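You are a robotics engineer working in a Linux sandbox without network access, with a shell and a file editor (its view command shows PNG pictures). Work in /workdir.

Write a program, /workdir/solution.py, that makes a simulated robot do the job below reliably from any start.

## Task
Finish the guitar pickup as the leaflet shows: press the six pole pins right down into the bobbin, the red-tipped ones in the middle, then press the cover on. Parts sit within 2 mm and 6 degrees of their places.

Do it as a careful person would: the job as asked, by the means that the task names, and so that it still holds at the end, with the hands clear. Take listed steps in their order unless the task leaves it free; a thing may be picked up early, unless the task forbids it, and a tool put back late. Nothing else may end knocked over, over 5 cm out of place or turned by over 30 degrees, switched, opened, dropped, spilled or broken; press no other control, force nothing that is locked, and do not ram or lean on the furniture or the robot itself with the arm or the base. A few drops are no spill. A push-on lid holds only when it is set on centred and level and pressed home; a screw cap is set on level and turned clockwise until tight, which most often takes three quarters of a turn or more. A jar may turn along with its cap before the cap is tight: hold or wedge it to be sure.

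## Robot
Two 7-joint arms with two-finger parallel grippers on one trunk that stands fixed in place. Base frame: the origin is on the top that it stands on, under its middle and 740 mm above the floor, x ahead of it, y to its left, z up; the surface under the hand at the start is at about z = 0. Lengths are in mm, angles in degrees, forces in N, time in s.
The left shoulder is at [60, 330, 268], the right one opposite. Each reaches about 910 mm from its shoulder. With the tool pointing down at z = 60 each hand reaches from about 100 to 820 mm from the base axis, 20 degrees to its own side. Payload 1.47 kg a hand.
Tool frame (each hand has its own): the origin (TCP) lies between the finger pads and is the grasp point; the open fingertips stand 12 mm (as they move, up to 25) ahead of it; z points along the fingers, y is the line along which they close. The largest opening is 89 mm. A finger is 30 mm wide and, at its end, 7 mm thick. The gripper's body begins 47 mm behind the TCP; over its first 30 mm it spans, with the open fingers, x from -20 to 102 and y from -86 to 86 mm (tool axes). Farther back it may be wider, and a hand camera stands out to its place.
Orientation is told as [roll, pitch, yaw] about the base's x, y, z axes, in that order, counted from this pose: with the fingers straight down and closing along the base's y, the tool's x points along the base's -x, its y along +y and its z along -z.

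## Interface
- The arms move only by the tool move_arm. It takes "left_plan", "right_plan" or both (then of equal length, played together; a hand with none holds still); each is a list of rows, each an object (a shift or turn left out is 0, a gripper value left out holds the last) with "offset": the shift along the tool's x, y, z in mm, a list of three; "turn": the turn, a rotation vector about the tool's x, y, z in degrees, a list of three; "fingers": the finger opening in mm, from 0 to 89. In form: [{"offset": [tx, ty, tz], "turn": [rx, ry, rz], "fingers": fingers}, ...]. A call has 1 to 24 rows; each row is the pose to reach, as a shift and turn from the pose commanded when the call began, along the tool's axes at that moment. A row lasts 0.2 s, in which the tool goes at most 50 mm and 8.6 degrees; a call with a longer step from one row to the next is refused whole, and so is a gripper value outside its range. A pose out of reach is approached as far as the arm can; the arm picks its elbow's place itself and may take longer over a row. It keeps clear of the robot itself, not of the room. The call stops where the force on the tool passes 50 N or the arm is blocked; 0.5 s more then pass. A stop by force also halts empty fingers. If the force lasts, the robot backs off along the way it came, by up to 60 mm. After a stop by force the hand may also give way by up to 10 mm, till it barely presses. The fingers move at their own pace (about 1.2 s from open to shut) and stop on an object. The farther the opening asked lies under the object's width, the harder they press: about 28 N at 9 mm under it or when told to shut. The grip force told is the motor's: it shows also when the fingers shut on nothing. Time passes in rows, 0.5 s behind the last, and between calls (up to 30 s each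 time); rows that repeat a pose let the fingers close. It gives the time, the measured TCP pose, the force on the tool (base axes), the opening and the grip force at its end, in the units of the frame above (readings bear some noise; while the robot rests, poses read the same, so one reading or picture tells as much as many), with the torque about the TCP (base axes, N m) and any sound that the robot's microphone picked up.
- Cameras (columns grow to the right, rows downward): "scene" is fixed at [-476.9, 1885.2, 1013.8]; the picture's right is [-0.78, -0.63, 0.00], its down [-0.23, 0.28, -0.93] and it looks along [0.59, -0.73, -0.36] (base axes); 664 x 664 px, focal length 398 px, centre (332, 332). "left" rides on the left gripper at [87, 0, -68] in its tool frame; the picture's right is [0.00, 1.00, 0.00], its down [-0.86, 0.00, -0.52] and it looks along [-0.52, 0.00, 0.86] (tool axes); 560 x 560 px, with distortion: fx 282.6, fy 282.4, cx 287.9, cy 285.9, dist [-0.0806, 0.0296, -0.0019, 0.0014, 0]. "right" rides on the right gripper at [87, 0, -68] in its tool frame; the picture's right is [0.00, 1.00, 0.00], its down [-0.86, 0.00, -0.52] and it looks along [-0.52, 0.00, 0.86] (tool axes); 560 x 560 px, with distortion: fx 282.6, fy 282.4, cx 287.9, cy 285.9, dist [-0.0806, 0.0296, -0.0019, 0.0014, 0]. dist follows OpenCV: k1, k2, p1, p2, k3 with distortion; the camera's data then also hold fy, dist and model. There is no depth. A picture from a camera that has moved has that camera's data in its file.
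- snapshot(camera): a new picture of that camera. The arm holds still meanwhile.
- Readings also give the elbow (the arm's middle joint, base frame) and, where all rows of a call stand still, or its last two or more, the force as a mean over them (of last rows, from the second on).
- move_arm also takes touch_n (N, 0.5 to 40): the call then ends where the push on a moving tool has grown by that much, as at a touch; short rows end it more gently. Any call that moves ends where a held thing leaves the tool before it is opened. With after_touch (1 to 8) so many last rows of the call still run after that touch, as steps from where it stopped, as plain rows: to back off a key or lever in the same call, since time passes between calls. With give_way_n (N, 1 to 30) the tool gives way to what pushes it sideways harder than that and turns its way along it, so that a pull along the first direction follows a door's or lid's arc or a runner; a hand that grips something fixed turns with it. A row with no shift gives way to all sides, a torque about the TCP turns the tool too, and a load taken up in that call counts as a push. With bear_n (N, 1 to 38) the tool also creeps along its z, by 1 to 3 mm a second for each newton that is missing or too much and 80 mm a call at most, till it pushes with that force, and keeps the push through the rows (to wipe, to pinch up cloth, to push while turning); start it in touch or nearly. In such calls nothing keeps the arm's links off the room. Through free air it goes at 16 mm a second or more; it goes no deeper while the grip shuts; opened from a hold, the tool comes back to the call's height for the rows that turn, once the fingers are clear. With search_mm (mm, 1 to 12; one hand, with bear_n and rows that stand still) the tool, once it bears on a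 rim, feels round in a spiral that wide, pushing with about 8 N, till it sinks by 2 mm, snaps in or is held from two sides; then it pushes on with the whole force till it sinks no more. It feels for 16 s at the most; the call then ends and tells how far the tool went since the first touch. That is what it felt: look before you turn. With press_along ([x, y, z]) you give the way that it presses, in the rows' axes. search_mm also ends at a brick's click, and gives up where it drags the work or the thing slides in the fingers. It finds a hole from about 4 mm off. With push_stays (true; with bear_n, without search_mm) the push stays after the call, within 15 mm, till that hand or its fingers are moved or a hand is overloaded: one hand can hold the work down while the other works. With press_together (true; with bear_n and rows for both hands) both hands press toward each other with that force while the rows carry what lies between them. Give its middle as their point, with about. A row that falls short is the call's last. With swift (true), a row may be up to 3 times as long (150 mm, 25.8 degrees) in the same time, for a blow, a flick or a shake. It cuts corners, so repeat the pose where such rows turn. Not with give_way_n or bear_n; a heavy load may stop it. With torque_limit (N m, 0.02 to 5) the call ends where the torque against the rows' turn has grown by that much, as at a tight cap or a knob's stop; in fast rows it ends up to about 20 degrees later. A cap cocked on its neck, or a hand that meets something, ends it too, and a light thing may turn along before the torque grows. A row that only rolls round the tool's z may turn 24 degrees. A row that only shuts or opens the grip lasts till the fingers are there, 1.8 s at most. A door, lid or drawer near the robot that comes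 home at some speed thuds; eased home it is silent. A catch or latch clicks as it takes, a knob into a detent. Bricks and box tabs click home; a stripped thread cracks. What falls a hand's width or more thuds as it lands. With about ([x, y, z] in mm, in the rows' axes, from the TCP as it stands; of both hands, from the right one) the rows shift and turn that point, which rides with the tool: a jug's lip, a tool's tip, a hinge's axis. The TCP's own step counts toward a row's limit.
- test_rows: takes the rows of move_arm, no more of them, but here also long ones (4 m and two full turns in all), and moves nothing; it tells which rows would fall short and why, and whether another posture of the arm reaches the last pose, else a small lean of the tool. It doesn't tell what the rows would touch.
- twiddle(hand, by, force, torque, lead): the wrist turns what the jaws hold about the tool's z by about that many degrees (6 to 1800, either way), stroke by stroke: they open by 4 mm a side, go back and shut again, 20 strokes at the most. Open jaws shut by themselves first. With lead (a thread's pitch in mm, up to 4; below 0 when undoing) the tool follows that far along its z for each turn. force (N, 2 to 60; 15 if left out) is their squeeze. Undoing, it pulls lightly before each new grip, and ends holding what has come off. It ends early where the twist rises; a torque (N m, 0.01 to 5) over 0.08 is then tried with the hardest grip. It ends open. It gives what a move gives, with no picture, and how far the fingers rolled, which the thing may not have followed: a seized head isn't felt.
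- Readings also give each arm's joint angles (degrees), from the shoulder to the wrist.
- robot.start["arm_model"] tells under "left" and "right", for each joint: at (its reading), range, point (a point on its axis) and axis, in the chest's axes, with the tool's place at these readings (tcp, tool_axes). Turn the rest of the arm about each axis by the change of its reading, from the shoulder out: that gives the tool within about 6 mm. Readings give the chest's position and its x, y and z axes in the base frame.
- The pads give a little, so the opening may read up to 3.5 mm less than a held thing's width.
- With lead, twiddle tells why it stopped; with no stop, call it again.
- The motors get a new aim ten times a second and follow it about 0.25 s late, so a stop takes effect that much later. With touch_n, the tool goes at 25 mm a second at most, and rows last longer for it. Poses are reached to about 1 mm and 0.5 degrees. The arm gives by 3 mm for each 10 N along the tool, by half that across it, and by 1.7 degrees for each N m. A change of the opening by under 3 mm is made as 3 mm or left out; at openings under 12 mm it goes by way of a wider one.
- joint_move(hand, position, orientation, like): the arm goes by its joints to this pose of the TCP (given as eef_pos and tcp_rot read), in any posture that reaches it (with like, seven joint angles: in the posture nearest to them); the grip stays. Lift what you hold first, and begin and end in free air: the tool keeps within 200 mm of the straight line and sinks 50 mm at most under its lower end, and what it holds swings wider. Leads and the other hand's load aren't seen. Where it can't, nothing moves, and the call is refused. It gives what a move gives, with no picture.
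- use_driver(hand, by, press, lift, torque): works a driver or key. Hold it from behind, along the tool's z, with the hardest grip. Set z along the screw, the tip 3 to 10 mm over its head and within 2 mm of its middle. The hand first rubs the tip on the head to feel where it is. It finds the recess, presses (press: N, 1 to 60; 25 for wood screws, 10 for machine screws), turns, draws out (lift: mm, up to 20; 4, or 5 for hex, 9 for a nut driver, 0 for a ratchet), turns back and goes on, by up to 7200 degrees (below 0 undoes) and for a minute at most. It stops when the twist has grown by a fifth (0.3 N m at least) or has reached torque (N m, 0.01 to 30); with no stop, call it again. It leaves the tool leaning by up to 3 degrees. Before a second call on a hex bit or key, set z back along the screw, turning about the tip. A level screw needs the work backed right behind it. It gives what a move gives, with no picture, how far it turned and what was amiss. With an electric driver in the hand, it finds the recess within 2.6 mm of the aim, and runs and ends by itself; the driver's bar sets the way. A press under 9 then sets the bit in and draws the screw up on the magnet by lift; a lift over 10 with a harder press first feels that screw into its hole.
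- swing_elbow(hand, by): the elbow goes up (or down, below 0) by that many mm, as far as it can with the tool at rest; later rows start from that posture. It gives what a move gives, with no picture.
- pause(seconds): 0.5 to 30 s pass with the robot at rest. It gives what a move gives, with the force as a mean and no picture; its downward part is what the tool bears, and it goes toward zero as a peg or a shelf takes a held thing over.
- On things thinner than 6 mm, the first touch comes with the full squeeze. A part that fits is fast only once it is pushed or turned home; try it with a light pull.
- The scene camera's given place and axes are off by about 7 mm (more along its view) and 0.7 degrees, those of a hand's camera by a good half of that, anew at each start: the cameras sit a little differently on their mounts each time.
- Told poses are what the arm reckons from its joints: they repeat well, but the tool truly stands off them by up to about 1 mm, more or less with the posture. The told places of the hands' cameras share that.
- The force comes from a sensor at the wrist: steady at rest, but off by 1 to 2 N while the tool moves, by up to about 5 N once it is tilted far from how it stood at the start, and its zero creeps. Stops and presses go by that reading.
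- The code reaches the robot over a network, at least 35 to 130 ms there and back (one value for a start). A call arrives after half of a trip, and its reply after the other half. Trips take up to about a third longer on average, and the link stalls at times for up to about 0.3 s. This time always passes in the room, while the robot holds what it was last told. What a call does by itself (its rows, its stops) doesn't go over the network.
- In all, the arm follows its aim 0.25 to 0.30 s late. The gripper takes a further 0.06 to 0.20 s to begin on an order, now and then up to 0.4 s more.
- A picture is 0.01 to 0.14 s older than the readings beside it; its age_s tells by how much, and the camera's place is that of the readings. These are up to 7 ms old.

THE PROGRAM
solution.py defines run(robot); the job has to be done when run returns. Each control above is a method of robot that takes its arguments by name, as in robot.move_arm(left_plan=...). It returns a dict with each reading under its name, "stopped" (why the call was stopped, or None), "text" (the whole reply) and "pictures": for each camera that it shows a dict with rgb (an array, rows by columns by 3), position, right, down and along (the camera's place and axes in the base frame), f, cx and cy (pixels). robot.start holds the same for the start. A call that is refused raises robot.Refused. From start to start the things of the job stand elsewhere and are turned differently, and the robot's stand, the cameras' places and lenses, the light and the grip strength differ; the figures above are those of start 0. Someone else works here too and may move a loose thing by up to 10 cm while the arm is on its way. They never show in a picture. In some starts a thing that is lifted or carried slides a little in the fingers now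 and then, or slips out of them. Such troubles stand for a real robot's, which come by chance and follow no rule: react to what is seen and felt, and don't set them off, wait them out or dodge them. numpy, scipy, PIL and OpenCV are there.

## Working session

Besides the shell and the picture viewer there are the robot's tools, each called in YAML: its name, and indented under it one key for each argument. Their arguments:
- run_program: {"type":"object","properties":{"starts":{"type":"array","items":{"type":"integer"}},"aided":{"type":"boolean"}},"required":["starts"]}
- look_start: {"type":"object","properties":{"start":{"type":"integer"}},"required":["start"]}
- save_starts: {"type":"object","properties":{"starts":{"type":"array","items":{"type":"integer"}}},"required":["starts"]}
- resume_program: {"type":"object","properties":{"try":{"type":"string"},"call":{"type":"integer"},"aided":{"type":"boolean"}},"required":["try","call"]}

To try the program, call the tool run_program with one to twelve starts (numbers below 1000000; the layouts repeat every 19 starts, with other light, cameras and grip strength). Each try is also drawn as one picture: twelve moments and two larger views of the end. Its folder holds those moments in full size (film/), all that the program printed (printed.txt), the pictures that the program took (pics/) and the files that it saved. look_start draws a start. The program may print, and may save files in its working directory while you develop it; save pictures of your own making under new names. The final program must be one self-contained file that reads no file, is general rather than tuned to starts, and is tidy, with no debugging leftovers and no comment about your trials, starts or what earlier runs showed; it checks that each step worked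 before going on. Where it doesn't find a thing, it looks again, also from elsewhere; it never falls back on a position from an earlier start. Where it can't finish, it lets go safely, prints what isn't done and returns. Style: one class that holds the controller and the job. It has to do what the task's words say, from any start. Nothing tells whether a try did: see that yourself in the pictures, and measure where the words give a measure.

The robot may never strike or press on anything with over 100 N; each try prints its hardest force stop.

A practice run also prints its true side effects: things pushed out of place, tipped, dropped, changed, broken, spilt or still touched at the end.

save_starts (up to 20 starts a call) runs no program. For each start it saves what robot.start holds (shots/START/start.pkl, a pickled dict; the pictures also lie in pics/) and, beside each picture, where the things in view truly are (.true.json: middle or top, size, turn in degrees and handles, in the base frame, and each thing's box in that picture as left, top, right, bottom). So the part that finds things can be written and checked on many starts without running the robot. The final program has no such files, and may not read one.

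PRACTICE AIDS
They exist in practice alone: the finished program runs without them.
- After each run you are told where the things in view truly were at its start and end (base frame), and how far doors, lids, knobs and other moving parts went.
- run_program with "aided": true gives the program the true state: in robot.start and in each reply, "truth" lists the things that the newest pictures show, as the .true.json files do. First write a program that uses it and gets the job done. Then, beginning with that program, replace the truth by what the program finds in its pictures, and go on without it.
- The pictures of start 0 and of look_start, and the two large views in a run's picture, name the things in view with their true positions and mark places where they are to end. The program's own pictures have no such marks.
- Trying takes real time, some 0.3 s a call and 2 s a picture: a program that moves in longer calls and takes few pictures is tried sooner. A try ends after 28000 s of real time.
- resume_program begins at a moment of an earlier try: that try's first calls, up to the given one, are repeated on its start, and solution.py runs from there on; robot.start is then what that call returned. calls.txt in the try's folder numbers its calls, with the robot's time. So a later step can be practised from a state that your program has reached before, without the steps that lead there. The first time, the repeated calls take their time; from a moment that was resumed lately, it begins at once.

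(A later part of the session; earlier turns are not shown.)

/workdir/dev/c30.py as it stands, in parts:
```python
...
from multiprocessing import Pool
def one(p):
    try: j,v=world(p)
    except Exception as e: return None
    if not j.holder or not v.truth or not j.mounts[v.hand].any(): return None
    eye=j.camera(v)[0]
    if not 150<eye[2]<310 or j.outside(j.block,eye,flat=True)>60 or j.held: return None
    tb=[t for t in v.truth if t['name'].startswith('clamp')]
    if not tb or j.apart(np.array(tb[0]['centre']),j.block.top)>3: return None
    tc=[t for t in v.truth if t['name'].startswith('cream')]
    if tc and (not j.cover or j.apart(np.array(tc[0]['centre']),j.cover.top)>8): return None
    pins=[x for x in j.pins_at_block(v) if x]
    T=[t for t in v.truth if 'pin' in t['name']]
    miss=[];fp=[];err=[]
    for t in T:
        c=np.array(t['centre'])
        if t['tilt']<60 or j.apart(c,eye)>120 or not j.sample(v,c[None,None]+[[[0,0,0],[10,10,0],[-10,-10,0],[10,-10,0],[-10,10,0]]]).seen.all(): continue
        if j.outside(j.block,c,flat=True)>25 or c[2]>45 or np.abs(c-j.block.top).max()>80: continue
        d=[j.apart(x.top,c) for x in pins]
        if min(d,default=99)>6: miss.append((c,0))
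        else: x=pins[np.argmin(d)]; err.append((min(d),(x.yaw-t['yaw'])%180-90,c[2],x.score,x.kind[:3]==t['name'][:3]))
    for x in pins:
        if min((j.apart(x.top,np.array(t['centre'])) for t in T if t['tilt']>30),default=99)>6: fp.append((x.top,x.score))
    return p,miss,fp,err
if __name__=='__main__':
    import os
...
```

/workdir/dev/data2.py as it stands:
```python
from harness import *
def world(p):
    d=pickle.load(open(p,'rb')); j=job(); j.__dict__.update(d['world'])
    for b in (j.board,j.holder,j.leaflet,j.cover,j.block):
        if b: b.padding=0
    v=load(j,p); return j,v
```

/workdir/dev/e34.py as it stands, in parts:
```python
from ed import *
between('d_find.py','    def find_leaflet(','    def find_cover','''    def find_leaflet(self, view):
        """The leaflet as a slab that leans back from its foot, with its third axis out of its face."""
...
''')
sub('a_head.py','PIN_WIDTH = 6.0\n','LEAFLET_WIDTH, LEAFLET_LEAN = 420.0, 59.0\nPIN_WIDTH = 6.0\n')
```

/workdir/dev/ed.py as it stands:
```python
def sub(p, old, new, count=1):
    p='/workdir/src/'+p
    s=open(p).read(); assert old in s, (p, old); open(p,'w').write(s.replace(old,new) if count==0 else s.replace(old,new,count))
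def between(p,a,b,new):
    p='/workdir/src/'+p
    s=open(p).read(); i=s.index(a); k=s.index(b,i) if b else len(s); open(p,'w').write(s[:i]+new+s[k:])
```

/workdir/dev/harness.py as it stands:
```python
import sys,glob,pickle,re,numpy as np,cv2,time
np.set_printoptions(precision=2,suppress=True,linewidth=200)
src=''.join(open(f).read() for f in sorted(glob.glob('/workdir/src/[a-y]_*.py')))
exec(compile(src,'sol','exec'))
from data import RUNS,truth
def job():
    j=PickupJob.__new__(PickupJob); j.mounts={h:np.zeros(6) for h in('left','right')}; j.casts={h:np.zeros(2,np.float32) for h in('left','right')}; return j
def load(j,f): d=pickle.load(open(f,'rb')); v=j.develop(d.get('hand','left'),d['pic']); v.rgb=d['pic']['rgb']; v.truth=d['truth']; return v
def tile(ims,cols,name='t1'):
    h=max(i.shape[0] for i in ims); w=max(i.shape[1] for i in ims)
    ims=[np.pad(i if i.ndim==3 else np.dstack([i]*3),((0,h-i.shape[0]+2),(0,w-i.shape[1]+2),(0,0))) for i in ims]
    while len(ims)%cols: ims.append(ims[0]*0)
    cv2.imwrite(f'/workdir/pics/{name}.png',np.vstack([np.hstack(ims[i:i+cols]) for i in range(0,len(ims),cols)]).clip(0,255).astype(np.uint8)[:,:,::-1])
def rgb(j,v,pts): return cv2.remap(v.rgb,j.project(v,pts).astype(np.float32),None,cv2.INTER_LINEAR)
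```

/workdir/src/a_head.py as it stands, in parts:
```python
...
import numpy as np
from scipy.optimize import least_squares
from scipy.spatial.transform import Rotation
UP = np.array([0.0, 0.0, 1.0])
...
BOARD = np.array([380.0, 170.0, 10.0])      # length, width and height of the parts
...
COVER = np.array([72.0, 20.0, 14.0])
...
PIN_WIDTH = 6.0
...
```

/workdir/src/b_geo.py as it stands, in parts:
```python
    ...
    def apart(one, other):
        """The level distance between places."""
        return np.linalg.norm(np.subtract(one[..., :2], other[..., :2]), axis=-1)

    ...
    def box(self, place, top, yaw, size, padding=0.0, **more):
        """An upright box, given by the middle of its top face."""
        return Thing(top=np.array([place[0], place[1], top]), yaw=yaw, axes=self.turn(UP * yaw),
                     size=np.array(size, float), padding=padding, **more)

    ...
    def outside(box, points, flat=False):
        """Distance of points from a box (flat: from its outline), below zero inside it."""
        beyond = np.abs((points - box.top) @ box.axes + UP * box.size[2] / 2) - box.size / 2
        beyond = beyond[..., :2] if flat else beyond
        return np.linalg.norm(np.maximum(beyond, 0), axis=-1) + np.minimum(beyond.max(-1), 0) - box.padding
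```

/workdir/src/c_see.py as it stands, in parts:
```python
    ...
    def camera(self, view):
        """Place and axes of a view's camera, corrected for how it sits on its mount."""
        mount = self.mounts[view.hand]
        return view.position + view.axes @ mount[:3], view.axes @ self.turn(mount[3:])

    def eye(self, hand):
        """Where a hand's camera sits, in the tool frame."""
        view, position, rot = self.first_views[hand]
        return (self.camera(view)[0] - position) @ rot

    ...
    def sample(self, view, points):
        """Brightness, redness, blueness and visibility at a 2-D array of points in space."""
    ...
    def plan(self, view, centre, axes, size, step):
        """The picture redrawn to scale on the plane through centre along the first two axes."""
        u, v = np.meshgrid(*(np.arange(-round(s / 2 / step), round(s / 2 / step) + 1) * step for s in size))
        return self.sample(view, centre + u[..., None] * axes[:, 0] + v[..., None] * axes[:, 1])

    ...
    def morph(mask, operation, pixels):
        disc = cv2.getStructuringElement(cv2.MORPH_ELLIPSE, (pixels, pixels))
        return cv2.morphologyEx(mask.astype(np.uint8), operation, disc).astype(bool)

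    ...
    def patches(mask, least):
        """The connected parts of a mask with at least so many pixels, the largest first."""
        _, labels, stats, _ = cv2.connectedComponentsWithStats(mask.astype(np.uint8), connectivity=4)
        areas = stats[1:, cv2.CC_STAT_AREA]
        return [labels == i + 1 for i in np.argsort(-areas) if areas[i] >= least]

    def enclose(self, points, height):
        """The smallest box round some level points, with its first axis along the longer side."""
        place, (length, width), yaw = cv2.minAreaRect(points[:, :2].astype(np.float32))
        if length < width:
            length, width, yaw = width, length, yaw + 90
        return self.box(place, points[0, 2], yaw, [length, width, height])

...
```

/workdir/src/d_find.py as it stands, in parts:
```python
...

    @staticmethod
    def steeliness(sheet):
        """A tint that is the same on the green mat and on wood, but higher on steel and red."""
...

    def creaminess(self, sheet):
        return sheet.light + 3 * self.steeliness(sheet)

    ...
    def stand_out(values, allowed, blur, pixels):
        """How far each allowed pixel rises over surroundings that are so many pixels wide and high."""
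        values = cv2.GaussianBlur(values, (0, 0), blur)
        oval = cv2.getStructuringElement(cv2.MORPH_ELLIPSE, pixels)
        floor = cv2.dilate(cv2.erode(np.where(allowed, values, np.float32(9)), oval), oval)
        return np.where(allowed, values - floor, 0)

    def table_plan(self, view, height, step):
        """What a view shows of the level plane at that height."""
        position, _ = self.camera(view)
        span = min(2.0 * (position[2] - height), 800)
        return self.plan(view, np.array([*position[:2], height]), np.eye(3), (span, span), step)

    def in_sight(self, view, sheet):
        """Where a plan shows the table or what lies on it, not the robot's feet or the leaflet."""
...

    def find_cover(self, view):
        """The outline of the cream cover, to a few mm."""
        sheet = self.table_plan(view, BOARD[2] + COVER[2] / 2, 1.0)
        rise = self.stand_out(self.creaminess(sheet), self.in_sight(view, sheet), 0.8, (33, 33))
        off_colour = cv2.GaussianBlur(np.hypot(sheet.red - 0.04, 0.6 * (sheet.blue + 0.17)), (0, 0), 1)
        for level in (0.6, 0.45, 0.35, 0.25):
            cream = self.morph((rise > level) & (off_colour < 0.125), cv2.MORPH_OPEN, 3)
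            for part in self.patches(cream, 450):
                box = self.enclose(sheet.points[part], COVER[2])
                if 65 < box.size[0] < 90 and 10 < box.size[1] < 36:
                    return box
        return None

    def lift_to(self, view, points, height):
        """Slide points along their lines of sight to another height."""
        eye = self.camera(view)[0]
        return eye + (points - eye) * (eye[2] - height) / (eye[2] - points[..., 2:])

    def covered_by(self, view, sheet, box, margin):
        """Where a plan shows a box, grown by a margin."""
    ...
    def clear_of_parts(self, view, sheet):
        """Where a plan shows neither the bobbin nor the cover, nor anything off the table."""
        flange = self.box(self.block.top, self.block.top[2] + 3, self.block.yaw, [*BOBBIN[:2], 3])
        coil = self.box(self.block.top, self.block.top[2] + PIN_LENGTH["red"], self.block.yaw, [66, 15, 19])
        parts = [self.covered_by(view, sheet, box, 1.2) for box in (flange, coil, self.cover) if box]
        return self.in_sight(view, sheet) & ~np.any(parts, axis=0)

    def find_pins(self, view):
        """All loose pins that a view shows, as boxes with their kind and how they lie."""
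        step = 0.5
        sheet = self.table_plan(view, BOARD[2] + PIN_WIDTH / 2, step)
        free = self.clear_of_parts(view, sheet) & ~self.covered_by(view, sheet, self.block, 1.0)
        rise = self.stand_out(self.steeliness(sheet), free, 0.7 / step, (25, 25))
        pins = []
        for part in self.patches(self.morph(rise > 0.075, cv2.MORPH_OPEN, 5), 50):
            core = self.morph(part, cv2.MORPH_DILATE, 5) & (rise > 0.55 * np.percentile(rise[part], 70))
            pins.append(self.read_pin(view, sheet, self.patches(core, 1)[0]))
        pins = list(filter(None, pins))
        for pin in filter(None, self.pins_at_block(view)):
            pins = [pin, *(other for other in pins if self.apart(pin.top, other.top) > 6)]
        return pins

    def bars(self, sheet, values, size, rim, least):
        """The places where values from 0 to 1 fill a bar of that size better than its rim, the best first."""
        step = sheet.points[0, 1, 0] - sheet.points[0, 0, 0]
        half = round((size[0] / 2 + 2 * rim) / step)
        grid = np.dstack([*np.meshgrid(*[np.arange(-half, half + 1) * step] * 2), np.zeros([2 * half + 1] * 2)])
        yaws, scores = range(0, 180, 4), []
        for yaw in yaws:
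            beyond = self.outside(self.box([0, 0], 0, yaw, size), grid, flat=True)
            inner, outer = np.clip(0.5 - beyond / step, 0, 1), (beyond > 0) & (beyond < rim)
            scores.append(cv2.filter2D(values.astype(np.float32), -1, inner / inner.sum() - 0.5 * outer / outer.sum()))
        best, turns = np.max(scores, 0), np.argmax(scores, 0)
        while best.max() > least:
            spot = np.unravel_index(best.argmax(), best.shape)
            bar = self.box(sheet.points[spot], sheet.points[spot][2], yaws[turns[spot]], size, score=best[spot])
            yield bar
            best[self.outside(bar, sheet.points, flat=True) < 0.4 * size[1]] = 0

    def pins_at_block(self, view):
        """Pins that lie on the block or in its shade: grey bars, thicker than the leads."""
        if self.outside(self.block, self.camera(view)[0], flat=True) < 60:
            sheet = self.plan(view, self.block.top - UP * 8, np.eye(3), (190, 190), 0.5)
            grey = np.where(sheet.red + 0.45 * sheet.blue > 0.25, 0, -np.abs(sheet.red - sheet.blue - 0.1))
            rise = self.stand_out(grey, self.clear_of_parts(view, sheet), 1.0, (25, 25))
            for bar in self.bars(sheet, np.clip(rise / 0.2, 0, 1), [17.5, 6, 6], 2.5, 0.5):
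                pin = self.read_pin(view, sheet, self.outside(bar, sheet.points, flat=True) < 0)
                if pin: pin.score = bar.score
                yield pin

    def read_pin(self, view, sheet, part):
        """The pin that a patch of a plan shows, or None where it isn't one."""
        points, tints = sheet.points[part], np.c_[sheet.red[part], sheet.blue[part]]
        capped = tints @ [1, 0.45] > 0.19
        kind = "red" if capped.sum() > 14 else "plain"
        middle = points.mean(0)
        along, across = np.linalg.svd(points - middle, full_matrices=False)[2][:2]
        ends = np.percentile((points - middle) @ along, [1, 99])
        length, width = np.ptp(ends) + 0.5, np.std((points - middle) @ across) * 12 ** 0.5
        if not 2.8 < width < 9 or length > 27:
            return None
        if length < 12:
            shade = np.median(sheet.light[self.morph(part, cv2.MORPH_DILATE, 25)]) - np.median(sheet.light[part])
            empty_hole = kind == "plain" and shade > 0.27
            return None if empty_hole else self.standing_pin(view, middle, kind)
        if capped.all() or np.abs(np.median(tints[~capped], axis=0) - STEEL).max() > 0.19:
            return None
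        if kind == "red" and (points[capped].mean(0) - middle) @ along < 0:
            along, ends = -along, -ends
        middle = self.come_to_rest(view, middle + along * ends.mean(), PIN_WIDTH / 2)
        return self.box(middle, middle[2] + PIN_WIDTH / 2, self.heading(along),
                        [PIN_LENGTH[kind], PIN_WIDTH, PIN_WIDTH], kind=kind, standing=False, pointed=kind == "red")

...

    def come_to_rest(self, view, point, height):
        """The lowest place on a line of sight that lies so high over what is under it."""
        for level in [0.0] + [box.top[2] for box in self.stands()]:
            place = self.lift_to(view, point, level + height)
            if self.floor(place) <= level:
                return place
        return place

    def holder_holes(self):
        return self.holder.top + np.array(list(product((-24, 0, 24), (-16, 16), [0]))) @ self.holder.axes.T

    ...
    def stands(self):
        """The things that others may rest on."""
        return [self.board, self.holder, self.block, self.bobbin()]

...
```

```bash
cd /workdir/dev; pkill -f c30.py; export OMP_NUM_THREADS=1 OPENBLAS_NUM_THREADS=1; timeout 100 python3 - <<'E'
from c30 import *
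for s in ['024_start59/p032','027_start105/p062','029_start105/p093']:
    t=time.time(); r=one('/workdir/runs/'+s+'.pkl'); print(time.time()-t,r)
E
```

```text
3.4952778816223145 ('/workdir/runs/024_start59/p032.pkl', [], [(array([229.13, -58.93,  38.  ]), np.float32(0.64374644)), (array([248.08, -50.4 ,  38.  ]), np.float32(0.61949515))], [(np.float64(1.2926135226373405), np.float64(-3.8265971807279016), np.float64(35.0), np.float32(0.8136523), True)])
4.3010945320129395 ('/workdir/runs/027_start105/p062.pkl', [(array([143., -18.,  35.]), 0)], [(array([133.79, -18.83,  16.  ]), np.float32(0.79877436)), (array([192.73, -44.49,  38.  ]), np.float32(0.60397637)), (array([211.2 , -35.02,  38.  ]), np.float32(0.5731384))], [(np.float64(1.0685288626155591), np.float64(-0.4786689579647856), np.float64(35.0), np.float32(0.8500916), True), (np.float64(1.980089908126485), np.float64(2.260993752013391), np.float64(13.0), np.float32(0.805963), True)])
3.636138677597046 ('/workdir/runs/029_start105/p093.pkl', [], [(array([280.18, -13.5 ,  16.  ]), np.float32(0.6248645)), (array([212.16, -37.21,  38.  ]), np.float32(0.6128578)), (array([281.76, -25.61,  16.  ]), np.float32(0.5270185)), (array([198.42, -45.26,  38.  ]), np.float32(0.51659167))], [(np.float64(0.3178075181220412), np.float64(-5.523668687106351), np.float64(35.0), np.float32(0.6736735), True)])
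```

```bash
cd /workdir; python3 - <<'E'
import sys; sys.path.insert(0,'dev')
from ed import *
between('d_find.py','    def bars','    def read_pin','''    def bars(self, sheet, values, size, rim, least):
        """The places where values from 0 to 1 fill a bar of that size better than its rim, the best first."""
        step = sheet.points[0, 1, 0] - sheet.points[0, 0, 0]
        half = round((size[0] / 2 + 2 * rim) / step)
        grid = np.dstack([*np.meshgrid(*[np.arange(-half, half + 1) * step] * 2), np.zeros([2 * half + 1] * 2)])
        yaws, scores = range(0, 180, 5), []
        for yaw in yaws:
            beyond = self.outside(self.box([0, 0], 0, yaw, size), grid, flat=True)
            inner, outer = np.clip(0.5 - beyond / step, 0, 1), (beyond > 0) & (beyond < rim)
            scores.append(cv2.filter2D(values.astype(np.float32), -1, inner / inner.sum() - 0.5 * outer / outer.sum()))
        best, turns = np.max(scores, 0), np.argmax(scores, 0)
        while best.max() > least:
            spot = np.unravel_index(best.argmax(), best.shape)
            bar = self.box(sheet.points[spot], sheet.points[spot][2], yaws[turns[spot]], size, score=best[spot])
            yield bar
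            best[self.outside(bar, sheet.points, flat=True) < 0.4 * size[1]] = 0

    def pins_at_block(self, view):
        """Pins that lie on the block or in its shade: grey bars, thicker than the leads."""
        if self.outside(self.block, self.camera(view)[0], flat=True) < 60:
            sheet = self.plan(view, self.block.top - UP * 8, np.eye(3), (180, 180), 0.7)
            grey = np.where(sheet.red + 0.45 * sheet.blue > 0.25, 0, -np.abs(sheet.red - sheet.blue - 0.1))
            rise = self.stand_out(grey, self.clear_of_parts(view, sheet), 0.6, (19, 19))
            rise = cv2.morphologyEx(rise, cv2.MORPH_OPEN, cv2.getStructuringElement(cv2.MORPH_ELLIPSE, (5, 5)))
            for bar in self.bars(sheet, np.clip(rise / 0.2, 0, 1), [17.5, 6, 6], 2.5, 0.45):
                pin = self.read_pin(view, sheet, self.outside(bar, sheet.points, flat=True) < 0)
                if pin: pin.score = bar.score
                yield pin

''')
between('d_find.py','    def come_to_rest','    def holder_holes','''    def come_to_rest(self, view, points, height):
        """Where the middle of some points on a part lies, which are so high over what the part rests on."""
        levels = [box.top[2] for box in self.stands()
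                  if self.outside(box, self.lift_to(view, points, box.top[2] + height), flat=True).min() < 0]
        return self.lift_to(view, np.atleast_2d(points).mean(0), max(levels, default=0.0) + height)

''')
sub('d_find.py','middle = self.come_to_rest(view, middle + along * ends.mean(), PIN_WIDTH / 2)','middle = self.come_to_rest(view, middle + np.outer(ends.mean() + [-3, 3], along), PIN_WIDTH / 2)')
sub('d_find.py','np.outer(ends.mean() + [-3, 3], along)','np.outer(ends.mean() + np.array([-3, 3]), along)')
E
cd dev; export OMP_NUM_THREADS=1 OPENBLAS_NUM_THREADS=1; timeout 100 python3 - <<'E'
from c30 import *
for s in ['024_start59/p032','027_start105/p062','029_start105/p093']:
    t=time.time(); r=one('/workdir/runs/'+s+'.pkl'); print(time.time()-t,r)
E
sed -i 's/^def one(p):/cv2.setNumThreads(1)\ndef one(p):/' c30.py; time timeout 500 python3 c30.py 1
```

```text
1.7864904403686523 ('/workdir/runs/024_start59/p032.pkl', [], [(array([229.42, -58.83,  38.  ]), np.float32(0.60825104)), (array([247.98, -50.21,  38.  ]), np.float32(0.5259831))], [(np.float64(1.2451899436127465), np.float64(-1.0), np.float64(35.0), np.float32(0.83204126), True)])
1.8854634761810303 ('/workdir/runs/027_start105/p062.pkl', [], [(array([192.73, -44.58,  38.  ]), np.float32(0.5399334))], [(np.float64(0.8825710268579265), np.float64(1.080676357906242), np.float64(35.0), np.float32(0.8498264), True), (np.float64(2.258983454534285), np.float64(0.08067635790624195), np.float64(13.0), np.float32(0.79947764), True), (np.float64(2.108653771661954), np.float64(-2.4583732099193583), np.float64(35.0), np.float32(0.79980487), True)])
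2.1079647541046143 ('/workdir/runs/029_start105/p093.pkl', [], [(array([279.66, -12.34,  16.  ]), np.float32(0.5722325)), (array([197.38, -45.45,  38.  ]), np.float32(0.52369756)), (array([211.97, -37.5 ,  38.  ]), np.float32(0.47951704))], [(np.float64(0.6447450611862137), np.float64(-2.54162679008067), np.float64(35.0), np.float32(0.7149188), True)])
549 found 156 missed 0 false 1066
46 dist [0.81 1.44 2.85] ang [2.   2.   6.08] score [0.71 0.74 0.8  0.84] kind 1.0
110 dist [1.34 2.53 2.99] ang [2.54 6.65 7.43] score [0.66 0.69 0.73 0.79] kind 1.0
false scores [0.78 0.76 0.76 0.76 0.76 0.75 0.75 0.75 0.75 0.75 0.74 0.74 0.74 0.74 0.74 0.74 0.74 0.73 0.73 0.73 0.73 0.73 0.73 0.73 0.73 0.73 0.73 0.73 0.73 0.73]
real	6m3.671s
user	11m38.575s
sys	0m14.476s
```

View /workdir/pics/t2.png

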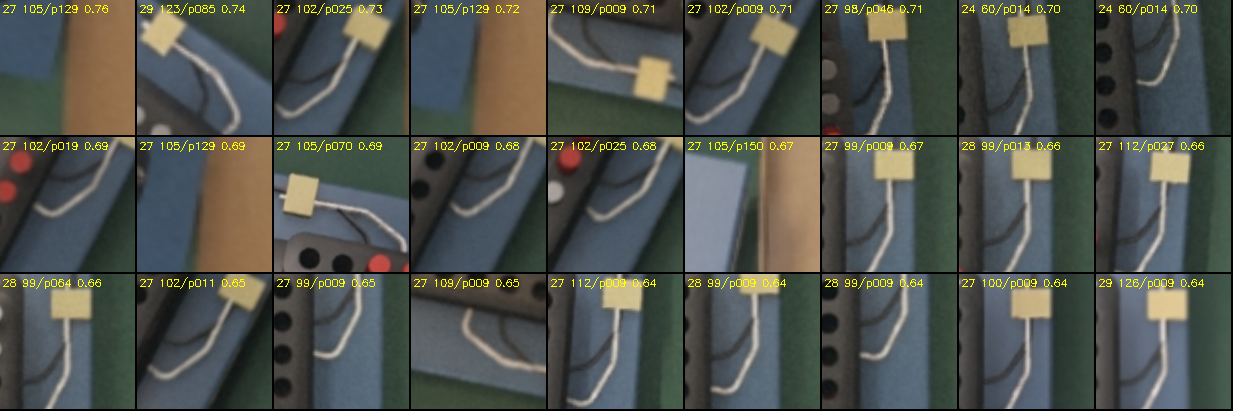

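```bash
cd /workdir; python3 - <<'E'
import sys; sys.path.insert(0,'dev')
from ed import *
between('d_find.py','    def pins_at_block','    def read_pin','''    def pins_at_block(self, view):
        """Pins that lie on the block or in its shade, in a close view: grey bars, thicker than the leads."""
        eye = self.camera(view)[0]
        if self.outside(self.block, eye, flat=True) < 30 and eye[2] < 245:
            sheet = self.plan(view, self.block.top - UP * 8, np.eye(3), (180, 180), 0.7)
            grey = np.where(sheet.red + 0.45 * sheet.blue > 0.25, 0, -np.abs(sheet.red - sheet.blue - 0.1))
            grey = cv2.GaussianBlur(grey, (0, 0), 1)
            rise = self.stand_out(grey, self.clear_of_parts(view, sheet), 0.3, (19, 19))
            share = np.clip(rise / np.maximum(rise - grey, 0.25) * A - B, 0, 1)
            for bar in self.bars(sheet, share, [17.5, 6, 6], 2.5, 0.3):
                pin = self.read_pin(view, sheet, self.outside(bar, sheet.points, flat=True) < 0)
                if pin: pin.score = bar.score
                yield pin

''')
E
cd dev; python3 - <<'E'
import pickle
R=pickle.load(open('R.pkl','rb'))
from data2 import *
keep=[];cnt={}
for r in R:
    j,v=world(r[0]); eye=j.camera(v)[0]
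    if j.outside(j.block,eye,flat=True)<30 and eye[2]<245:
        key=(r[0].split('/')[-2],len(r[3]),round(sum(e[2] for e in r[3])),round(eye[2]/30))
        cnt[key]=cnt.get(key,0)+1
        if cnt[key]<=(3 if r[3] else 2): keep.append(r[0])
print(len(keep)); pickle.dump(keep,open('c30.pkl','wb'))
E
sed -i "s/^cv2.setNumThreads(1)/cv2.setNumThreads(1); import harness; harness.A,harness.B=map(float,sys.argv[2:4])/" c30.py
export OMP_NUM_THREADS=1 OPENBLAS_NUM_THREADS=1; time timeout 250 python3 c30.py 1 2.5 0.6;  timeout 250 python3 c30.py 1 3 1.2
```

```text
126
126 found 63 missed 0 false 537
24 dist [1.03 1.79 2.26] ang [2.   3.41 6.08] score [0.78 0.79 0.83 0.86] kind 1.0
39 dist [1.25 2.53 2.79] ang [1.66 2.56 2.63] score [0.71 0.75 0.83 0.88] kind 1.0
false scores [0.67 0.64 0.63 0.62 0.62 0.62 0.62 0.62 0.62 0.62 0.61 0.61 0.61 0.61 0.61 0.61 0.61 0.6  0.6  0.6  0.6  0.6  0.6  0.6  0.6  0.6  0.6  0.59 0.59 0.59]
126 found 63 missed 0 false 302
24 dist [1.03 1.67 2.11] ang [2.   2.64 4.  ] score [0.66 0.67 0.76 0.79] kind 1.0
39 dist [1.22 2.59 3.68] ang [1.66 2.63 7.43] score [0.64 0.69 0.78 0.87] kind 1.0
false scores [0.55 0.55 0.54 0.52 0.52 0.52 0.51 0.51 0.51 0.5  0.5  0.5  0.5  0.5  0.5  0.49 0.49 0.49 0.49 0.49 0.49 0.49 0.49 0.49 0.49 0.48 0.48 0.48 0.48 0.48]
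real	1m50.248s
user	3m22.394s
sys	0m4.577s
```

```bash
cd /workdir; python3 - <<'E'
import sys; sys.path.insert(0,'dev')
from ed import *
between('d_find.py','    def pins_at_block','    def read_pin','''    def pins_at_block(self, view):
        """Pins that lie on the block or in its shade, in a close view: grey bars, thicker than the leads."""
        eye = self.camera(view)[0]
        if self.outside(self.block, eye, flat=True) < 30 and eye[2] < 245:
            sheet = self.plan(view, self.block.top - UP * 8, np.eye(3), (180, 180), 0.7)
            grey = np.where(sheet.red + 0.45 * sheet.blue > 0.25, 0, -np.abs(sheet.red - sheet.blue - 0.1))
            grey = cv2.GaussianBlur(grey, (0, 0), 1)
            free = self.clear_of_parts(view, sheet) & ~self.covered_by(view, sheet, self.holder, 0)
            rise = self.stand_out(grey, free, 0.3, (19, 19))
            share = np.clip(3 * rise / np.maximum(rise - grey, 0.25) - 1.2, 0, 1)
            for bar in self.bars(sheet, share, [17.5, PIN_WIDTH, PIN_WIDTH], 2.5, 0.59):
                yield self.read_pin(view, sheet, self.outside(bar, sheet.points, flat=True) < 0)

''')
sub('d_find.py','''            pins = [pin, *(other''','''            if all(other.standing or self.apart(pin.top, other.top) > 2.5 for other in pins):
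                pins = [pin, *(other''')
E
cd dev; cat c27.py; python3 - <<'E'
import pickle
C=pickle.load(open('covers.pkl','rb')); print(type(C),len(C)); 
for k in list(C)[:80]: print(k if not isinstance(C,dict) else (k,len(C[k]),C[k][0] if 0 else ''))
E
```

```text
from data2 import *
S={}
for p in sorted(glob.glob('/workdir/runs/0[12]*_*/p*.pkl')):
    try: d=pickle.load(open(p,'rb'))
    except Exception: continue
    if not isinstance(d,dict) or not d.get('truth') or 'world' not in d: continue
    t=[t for t in d['truth'] if t['name'].startswith('cream')]
    if not t or t[0]['centre'][2]>70: continue
    t=t[0]; S.setdefault((p.split('/')[-2],*(np.array(t['centre'])//6),t['tilt']//20),[]).append((p,t,d['pic']['position']))
pickle.dump(S,open('covers.pkl','wb'))
for k,v in S.items():
    if v[0][1]['tilt']>8: print(k[0],v[0][1]['centre'],v[0][1]['tilt'],len(v))
print(len(S))
<class 'dict'> 71
(('024_start57', np.float64(50.0), np.float64(-34.0), np.float64(1.0), 4), 48, '')
(('024_start57', np.float64(57.0), np.float64(55.0), np.float64(1.0), 0), 1, '')
(('024_start57', np.float64(49.0), np.float64(-13.0), np.float64(7.0), 0), 1, '')
(('024_start57', np.float64(49.0), np.float64(-13.0), np.float64(6.0), 0), 1, '')
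(('024_start59', np.float64(42.0), np.float64(-30.0), np.float64(2.0), 0), 62, '')
(('024_start59', np.float64(40.0), np.float64(-5.0), np.float64(7.0), 0), 1, '')
(('024_start59', np.float64(40.0), np.float64(-6.0), np.float64(6.0), 0), 1, '')
(('024_start60', np.float64(30.0), np.float64(-31.0), np.float64(2.0), 0), 42, '')
(('024_start75', np.float64(41.0), np.float64(-68.0), np.float64(2.0), 0), 49, '')
(('026_start79', np.float64(30.0), np.float64(-31.0), np.float64(2.0), 0), 61, '')
(('026_start80', np.float64(35.0), np.float64(-21.0), np.float64(2.0), 0), 68, '')
(('026_start80', np.float64(40.0), np.float64(-4.0), np.float64(7.0), 0), 1, '')
(('026_start80', np.float64(40.0), np.float64(-4.0), np.float64(6.0), 0), 1, '')
(('026_start84', np.float64(47.0), np.float64(-46.0), np.float64(2.0), 0), 68, '')
(('026_start84', np.float64(40.0), np.float64(-29.0), np.float64(7.0), 0), 1, '')
(('026_start84', np.float64(41.0), np.float64(-29.0), np.float64(6.0), 0), 1, '')
(('026_start87', np.float64(34.0), np.float64(-35.0), np.float64(2.0), 0), 54, '')
(('026_start87', np.float64(41.0), np.float64(-11.0), np.float64(7.0), 0), 1, '')
(('026_start87', np.float64(41.0), np.float64(-11.0), np.float64(6.0), 0), 1, '')
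(('026_start92', np.float64(52.0), np.float64(-35.0), np.float64(2.0), 0), 52, '')
(('026_start92', np.float64(40.0), np.float64(-12.0), np.float64(7.0), 0), 1, '')
(('026_start92', np.float64(40.0), np.float64(-12.0), np.float64(6.0), 0), 1, '')
(('026_start94', np.float64(41.0), np.float64(-68.0), np.float64(2.0), 0), 53, '')
(('026_start94', np.float64(57.0), np.float64(48.0), np.float64(1.0), 0), 1, '')
(('026_start94', np.float64(42.0), np.float64(-35.0), np.float64(7.0), 0), 1, '')
(('026_start94', np.float64(42.0), np.float64(-35.0), np.float64(6.0), 0), 1, '')
(('027_start100', np.float64(38.0), np.float64(-31.0), np.float64(2.0), 0), 89, '')
(('027_start100', np.float64(41.0), np.float64(-4.0), np.float64(7.0), 0), 1, '')
(('027_start100', np.float64(41.0), np.float64(-4.0), np.float64(6.0), 0), 1, '')
(('027_start102', np.float64(46.0), np.float64(-46.0), np.float64(2.0), 0), 50, '')
(('027_start102', np.float64(45.0), np.float64(-20.0), np.float64(7.0), 0), 1, '')
(('027_start102', np.float64(45.0), np.float64(-20.0), np.float64(6.0), 0), 1, '')
(('027_start105', np.float64(28.0), np.float64(-38.0), np.float64(2.0), 0), 167, '')
(('027_start109', np.float64(39.0), np.float64(-29.0), np.float64(2.0), 0), 55, '')
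(('027_start109', np.float64(37.0), np.float64(-13.0), np.float64(7.0), 0), 1, '')
(('027_start109', np.float64(37.0), np.float64(-13.0), np.float64(6.0), 0), 1, '')
(('027_start110', np.float64(45.0), np.float64(-29.0), np.float64(2.0), 0), 49, '')
(('027_start110', np.float64(40.0), np.float64(-2.0), np.float64(7.0), 0), 1, '')
(('027_start110', np.float64(40.0), np.float64(-2.0), np.float64(6.0), 0), 1, '')
(('027_start112', np.float64(33.0), np.float64(-22.0), np.float64(2.0), 0), 58, '')
(('027_start112', np.float64(42.0), np.float64(-3.0), np.float64(7.0), 0), 1, '')
(('027_start112', np.float64(42.0), np.float64(-3.0), np.float64(6.0), 0), 1, '')
(('027_start98', np.float64(30.0), np.float64(-31.0), np.float64(2.0), 0), 46, '')
(('027_start98', np.float64(40.0), np.float64(-14.0), np.float64(7.0), 0), 1, '')
(('027_start98', np.float64(40.0), np.float64(-14.0), np.float64(6.0), 0), 1, '')
(('027_start99', np.float64(35.0), np.float64(-21.0), np.float64(2.0), 0), 86, '')
(('027_start99', np.float64(40.0), np.float64(-5.0), np.float64(7.0), 0), 101, '')
(('028_start105', np.float64(28.0), np.float64(-38.0), np.float64(2.0), 0), 100, '')
(('028_start114', np.float64(51.0), np.float64(-34.0), np.float64(1.0), 4), 54, '')
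(('028_start114', np.float64(57.0), np.float64(57.0), np.float64(1.0), 0), 1, '')
(('028_start114', np.float64(49.0), np.float64(-13.0), np.float64(7.0), 0), 1, '')
(('028_start114', np.float64(49.0), np.float64(-13.0), np.float64(6.0), 0), 1, '')
(('028_start115', np.float64(51.0), np.float64(-37.0), np.float64(2.0), 0), 42, '')
(('028_start115', np.float64(41.0), np.float64(-18.0), np.float64(7.0), 0), 1, '')
(('028_start115', np.float64(41.0), np.float64(-18.0), np.float64(6.0), 0), 1, '')
(('028_start116', np.float64(42.0), np.float64(-30.0), np.float64(2.0), 0), 55, '')
(('028_start116', np.float64(40.0), np.float64(-6.0), np.float64(7.0), 0), 1, '')
(('028_start116', np.float64(40.0), np.float64(-5.0), np.float64(6.0), 0), 1, '')
(('028_start120', np.float64(45.0), np.float64(-37.0), np.float64(2.0), 0), 42, '')
(('028_start120', np.float64(35.0), np.float64(-42.0), np.float64(2.0), 0), 4, '')
(('028_start120', np.float64(40.0), np.float64(-19.0), np.float64(7.0), 0), 1, '')
(('028_start120', np.float64(40.0), np.float64(-19.0), np.float64(6.0), 0), 1, '')
(('028_start99', np.float64(35.0), np.float64(-21.0), np.float64(2.0), 0), 72, '')
(('028_start99', np.float64(40.0), np.float64(-5.0), np.float64(7.0), 0), 1, '')
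(('028_start99', np.float64(40.0), np.float64(-5.0), np.float64(6.0), 0), 1, '')
(('029_start105', np.float64(28.0), np.float64(-38.0), np.float64(2.0), 0), 280, '')
(('029_start123', np.float64(27.0), np.float64(-37.0), np.float64(2.0), 0), 288, '')
(('029_start126', np.float64(49.0), np.float64(-47.0), np.float64(2.0), 0), 75, '')
(('029_start126', np.float64(51.0), np.float64(-18.0), np.float64(2.0), 0), 51, '')
(('029_start127', np.float64(52.0), np.float64(-57.0), np.float64(2.0), 0), 108, '')
(('029_start127', np.float64(61.0), np.float64(-40.0), np.float64(1.0), 9), 120, '')
```

```bash
cd /workdir/dev; cat > c31.py <<'E'
from data2 import *
S=pickle.load(open('covers.pkl','rb'))
def near(key,n=0):
    l=sorted(S[key],key=lambda e:np.hypot(*(np.array(e[2])-e[1]['centre'])[:2])+0.3*e[2][2])
    return l[n]
K=list(S)
if __name__=='__main__':
  ims=[]
  for i,n in ((0,0),(8,0),(22,0),(46,0),(47,0),(68,0),(68,6),(70,0),(70,15),(70,30),(66,0),(4,0)):
    p,t,pos=near(K[i],n); j,v=world(p)
    sh=j.plan(v,np.array(t['centre'])+UP*5,np.eye(3),(100,100),0.7)
    im=np.ascontiguousarray(rgb(j,v,sh.points)); cv2.putText(im,p[15:-4].replace('_start',' ')+' z%d'%pos[2],(2,12),0,0.35,(255,255,0),1)
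    off=np.hypot(sh.red-0.04,0.6*(sh.blue+0.17))
    ims+=[im,((sh.light-4)*140).clip(0,255),(255-off*900).clip(0,255),((j.creaminess(sh)-3.2)*120).clip(0,255)]
  tile(ims,8)
E
python3 c31.py
```

```text
(no output)
```

View /workdir/pics/t1.png

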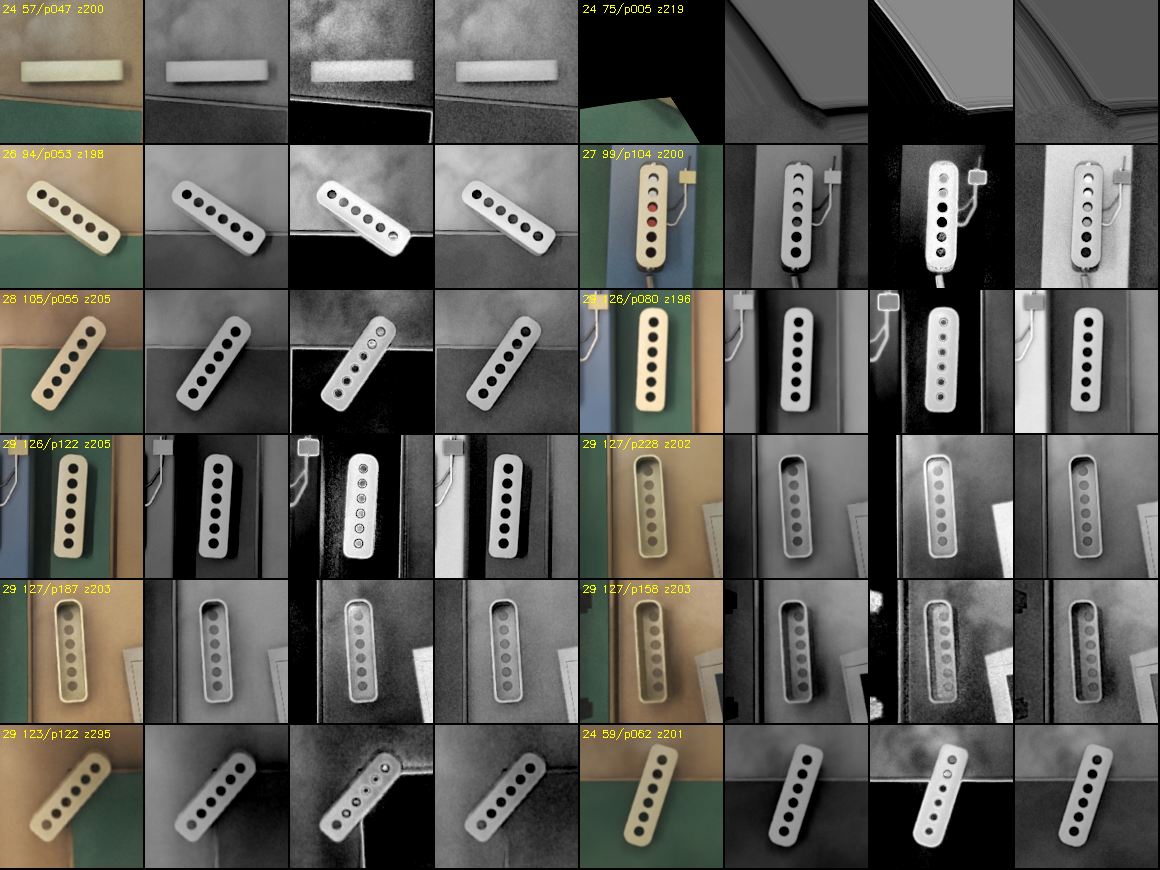

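```bash
cd /workdir/dev; cat > c32.py <<'E'
from data2 import *
from multiprocessing import Pool
import os
cv2.setNumThreads(1)
def usable(e):
    p,t,pos=e
    try: j,v=world(p)
    except Exception: return None
    if j.held or not j.block or not j.board or not j.mounts[v.hand].any() or pos[2]<185 or (j.leaflet and j.leaflet.size[0]<400 and 0): return None
    c=np.array(t['centre']); 
    if j.apart(c,np.array(pos))>0.8*pos[2]: return None
    if not j.sample(v,c[None,None]+[[[0,0,0],[35,35,0],[-35,-35,0],[35,-35,0],[-35,35,0]]]).seen.all(): return None
    if pos[2]>215 and pos[2]<370: return None
    return e
def one(e):
    p,t,pos=e; j,v=world(p); c=np.array(t['centre'])
    if j.leaflet: j.leaflet.size=np.array([448,340,150.])
    t0=time.time(); b=j.find_cover(v); dt=time.time()-t0
    if not b: return p,t,pos,None,dt
    d=j.lift_to(v,b.top,c[2]+(7 if pos[2]<215 else 0))-c
    return p,t,pos,(np.hypot(*d[:2]),(b.yaw-t['yaw']+90)%180-90,*b.size[:2],getattr(b,'score',0),b.top),dt
if __name__=='__main__':
    if not os.path.exists('c32.pkl'):
        S=pickle.load(open('covers.pkl','rb')); L=[]
        for k,l in S.items():
            l=[e for e in Pool(2).map(usable,l) if e] if len(l)>1 else []
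            for part in ([e for e in l if e[2][2]<215],[e for e in l if e[2][2]>370]):
                n=8 if k[0] in('029_start127','029_start126','027_start99') else 3
                L+=part[::max(1,len(part)//n)][:n]
        pickle.dump(L,open('c32.pkl','wb'))
    L=pickle.load(open('c32.pkl','rb'))
    R=Pool(2).map(one,L,4); ims=[]
    for close in (1,0):
        Q=[r for r in R if (r[2][2]<215)==close]
        ok=[r for r in Q if r[3] and r[3][0]<12]; E=np.array([r[3][:5] for r in ok])
        print('close' if close else 'far',len(Q),'ok',len(ok),'none',sum(not r[3] for r in Q),'d',np.percentile(E[:,0],[50,90,100]),'ang',np.percentile(abs(E[:,1]),[50,90,100]),'len',np.percentile(E[:,2],[0,50,100]),'wid',np.percentile(E[:,3],[0,50,100]),'score',np.percentile(E[:,4],[0,10,50]),'t %.2f'%np.mean([r[4] for r in Q]))
        for r in Q:
            if not (r[3] and r[3][0]<12):
                j,v=world(r[0]); im=np.ascontiguousarray(rgb(j,v,j.plan(v,np.array(r[1]['centre']) if not r[3] else r[3][5],np.eye(3),(130,130),1).points))
                cv2.putText(im,r[0][15:-4].replace('_start',' ')+(' X%.2f'%r[3][4] if r[3] else ''),(2,12),0,0.35,(255,255,0),1); ims.append(im)
    if ims: tile(ims[:36],9)
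E
export OMP_NUM_THREADS=1 OPENBLAS_NUM_THREADS=1; time timeout 550 python3 c32.py
```

```text
close 56 ok 43 none 13 d [1.2  2.65 5.74] ang [ 0.43  1.   14.24] len [66.59 73.36 81.74] wid [12.   20.58 23.12] score [0. 0. 0.] t 0.11
far 74 ok 68 none 6 d [2.83 4.28 6.13] ang [0.43 1.04 6.69] len [65.83 72.69 83.05] wid [14.04 21.05 26.5 ] score [0. 0. 0.] t 0.44
real	1m2.811s
user	1m6.992s
sys	0m48.242s
```

View /workdir/pics/t1.png

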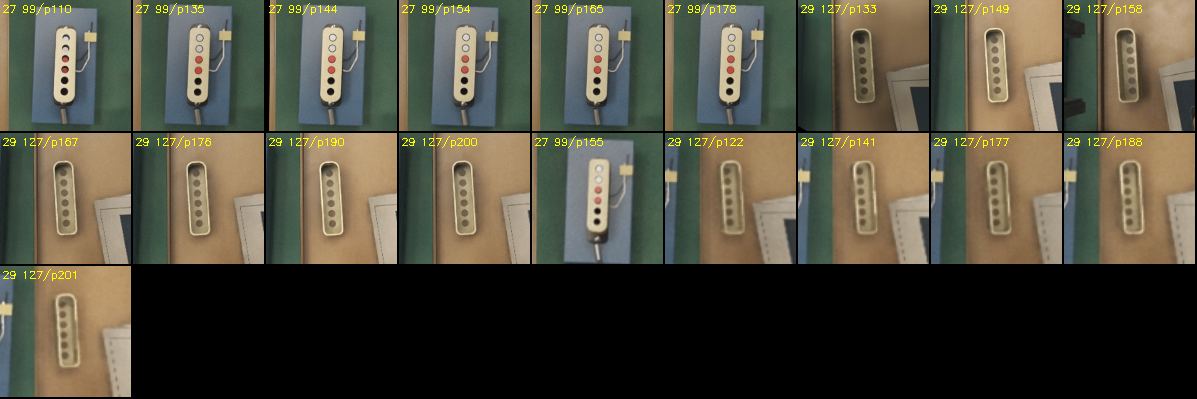

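```bash
cd /workdir; grep -n creaminess src/*.py; python3 - <<'E'
import sys; sys.path.insert(0,'dev')
from ed import *
between('d_find.py','    def find_cover','    def lift_to','''    def find_cover(self, view):
        """The outline of the cream cover, to a few mm; upside down it shows only a bright rim."""
        sheet = self.table_plan(view, BOARD[2] + COVER[2] / 2, 1.0)
        off_colour = cv2.GaussianBlur(np.hypot(sheet.red - 0.04, 0.4 * (sheet.blue + 0.2)), (0, 0), 1)
        rise = self.stand_out(sheet.light - 4 * np.minimum(off_colour, 0.25), self.in_sight(view, sheet), 0.7, (35, 35))
        for level in (0.8, 0.6, 0.45, 0.35, 0.25):
            cream = self.morph(binary_fill_holes((rise > level) & (off_colour < 0.15)), cv2.MORPH_OPEN, 7)
            for part in self.patches(cream, 700):
                box = self.enclose(sheet.points[part], COVER[2])
                if 65 < box.size[0] < 92 and 10 < box.size[1] < 36 and part.sum() > 0.8 * box.size[:2].prod():
                    box.score = level
                    return box
        return None

''')
between('d_find.py','    def creaminess','    @staticmethod\n    def stand_out','')
sub('a_head.py','from scipy.optimize','from scipy.ndimage import binary_fill_holes\nfrom scipy.optimize')
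E
cd dev; export OMP_NUM_THREADS=1 OPENBLAS_NUM_THREADS=1; time timeout 550 python3 c32.py
```

```text
src/d_find.py:8:    def creaminess(self, sheet):
src/d_find.py:87:        rise = self.stand_out(self.creaminess(sheet), self.in_sight(view, sheet), 0.8, (33, 33))
close 56 ok 48 none 8 d [1.01 2.01 4.35] ang [0.41 1.   3.34] len [66.   74.49 90.13] wid [11.   21.6  27.83] score [0.45 0.8  0.8 ] t 0.12
far 74 ok 72 none 2 d [1.9  2.96 4.06] ang [0.62 1.69 2.91] len [65.89 74.24 88.05] wid [16.19 24.25 27.6 ] score [0.35 0.6  0.8 ] t 0.55
real	0m26.562s
user	0m43.294s
sys	0m6.860s
```

View /workdir/pics/t1.png

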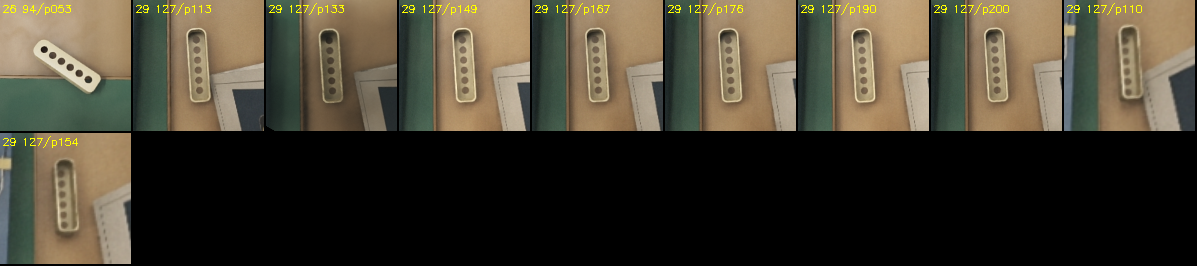

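```bash
cd /workdir/dev; cat > c33.py <<'E'
from data2 import *
ims=[]
for s in ['026_start94/p053','029_start127/p113','029_start127/p133','029_start127/p149','029_start127/p110','029_start127/p154']:
    j,v=world('/workdir/runs/'+s+'.pkl'); j.leaflet.size=np.array([448,340,150.])
    c=np.array([t for t in v.truth if t['name'].startswith('cream')][0]['centre'])
    sheet=j.plan(v,np.array([*c[:2],17]),np.eye(3),(130,130),1)
    off=cv2.GaussianBlur(np.hypot(sheet.red - 0.04, 0.4 * (sheet.blue + 0.2)), (0, 0), 1)
    F=sheet.light - 4 * np.minimum(off, 0.25)
    rise=j.stand_out(F, j.in_sight(v, sheet), 0.7, (35, 35))
    ims+=[rgb(j,v,sheet.points),(rise*250).clip(0,255),(255-off*900).clip(0,255),((F-np.median(F))*200+100).clip(0,255)]
tile(ims,8)
E
python3 c33.py
```

```text
(no output)
```

View /workdir/pics/t1.png

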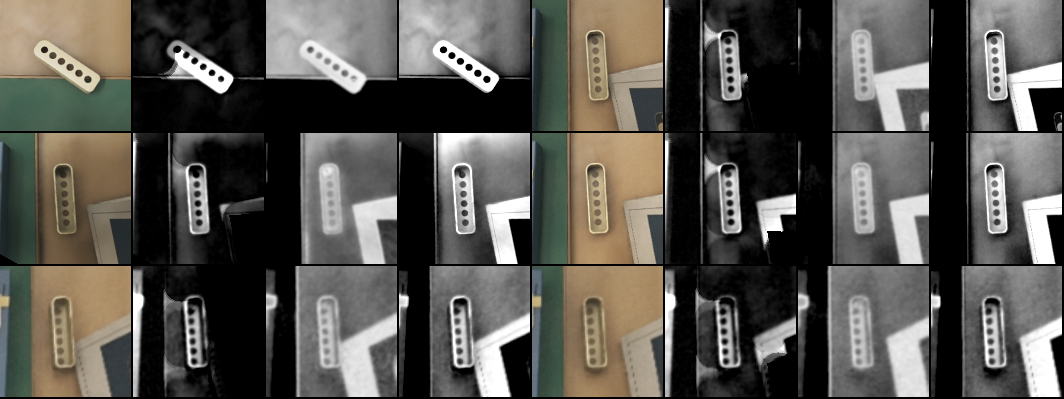

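```bash
cd /workdir; python3 - <<'E'
import sys; sys.path.insert(0,'dev')
from ed import *
between('d_find.py','    def find_cover','    def lift_to','''    def find_cover(self, view):
        """The outline of the cream cover, to a few mm; upside down it shows only a bright rim."""
        sheet = self.table_plan(view, BOARD[2] + COVER[2] / 2, 1.0)
        off_colour = cv2.GaussianBlur(np.hypot(sheet.red - 0.04, 0.4 * (sheet.blue + 0.2)), (0, 0), 1)
        cream = cv2.GaussianBlur(sheet.light, (0, 0), 0.7) - 4 * np.minimum(off_colour, 0.25)
        free, best = self.in_sight(view, sheet) & (off_colour < 0.16), (0.1, None)
        for level in np.arange(cream.max(), np.median(cream[sheet.seen]), -0.06):
            outlines = cv2.findContours((free & (cream > level)).astype(np.uint8), cv2.RETR_EXTERNAL, cv2.CHAIN_APPROX_SIMPLE)[0]
            filled = cv2.drawContours(np.zeros(free.shape, np.uint8), outlines, -1, 1, cv2.FILLED)
            for part in self.patches(self.morph(filled, cv2.MORPH_OPEN, 7), 700):
                box = self.enclose(sheet.points[part], COVER[2])
                if 65 < box.size[0] < 92 and 10 < box.size[1] < 36 and part.sum() > 0.8 * box.size[:2].prod():
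                    inside, outside = (part ^ self.morph(part, way, 5) for way in (cv2.MORPH_ERODE, cv2.MORPH_DILATE))
                    box.score = cream[inside].mean() - cream[outside].mean()
                    best = max(best, (box.score, box), key=lambda found: found[0])
        return best[1]

''')
sub('a_head.py','from scipy.ndimage import binary_fill_holes\n','')
E
cd dev; export OMP_NUM_THREADS=1 OPENBLAS_NUM_THREADS=1; time timeout 550 python3 c32.py
```

```text
close 56 ok 55 none 1 d [1.15 1.51 1.82] ang [0.49 1.01 3.45] len [68.12 74.57 91.12] wid [13.52 21.04 25.38] score [0.48 0.55 0.99] t 0.14
far 74 ok 73 none 0 d [3.2  4.8  6.04] ang [0.51 1.46 2.22] len [71.64 74.01 89.14] wid [20.19 21.44 26.79] score [0.41 0.53 0.72] t 0.52
real	0m24.399s
user	0m42.768s
sys	0m4.683s
```

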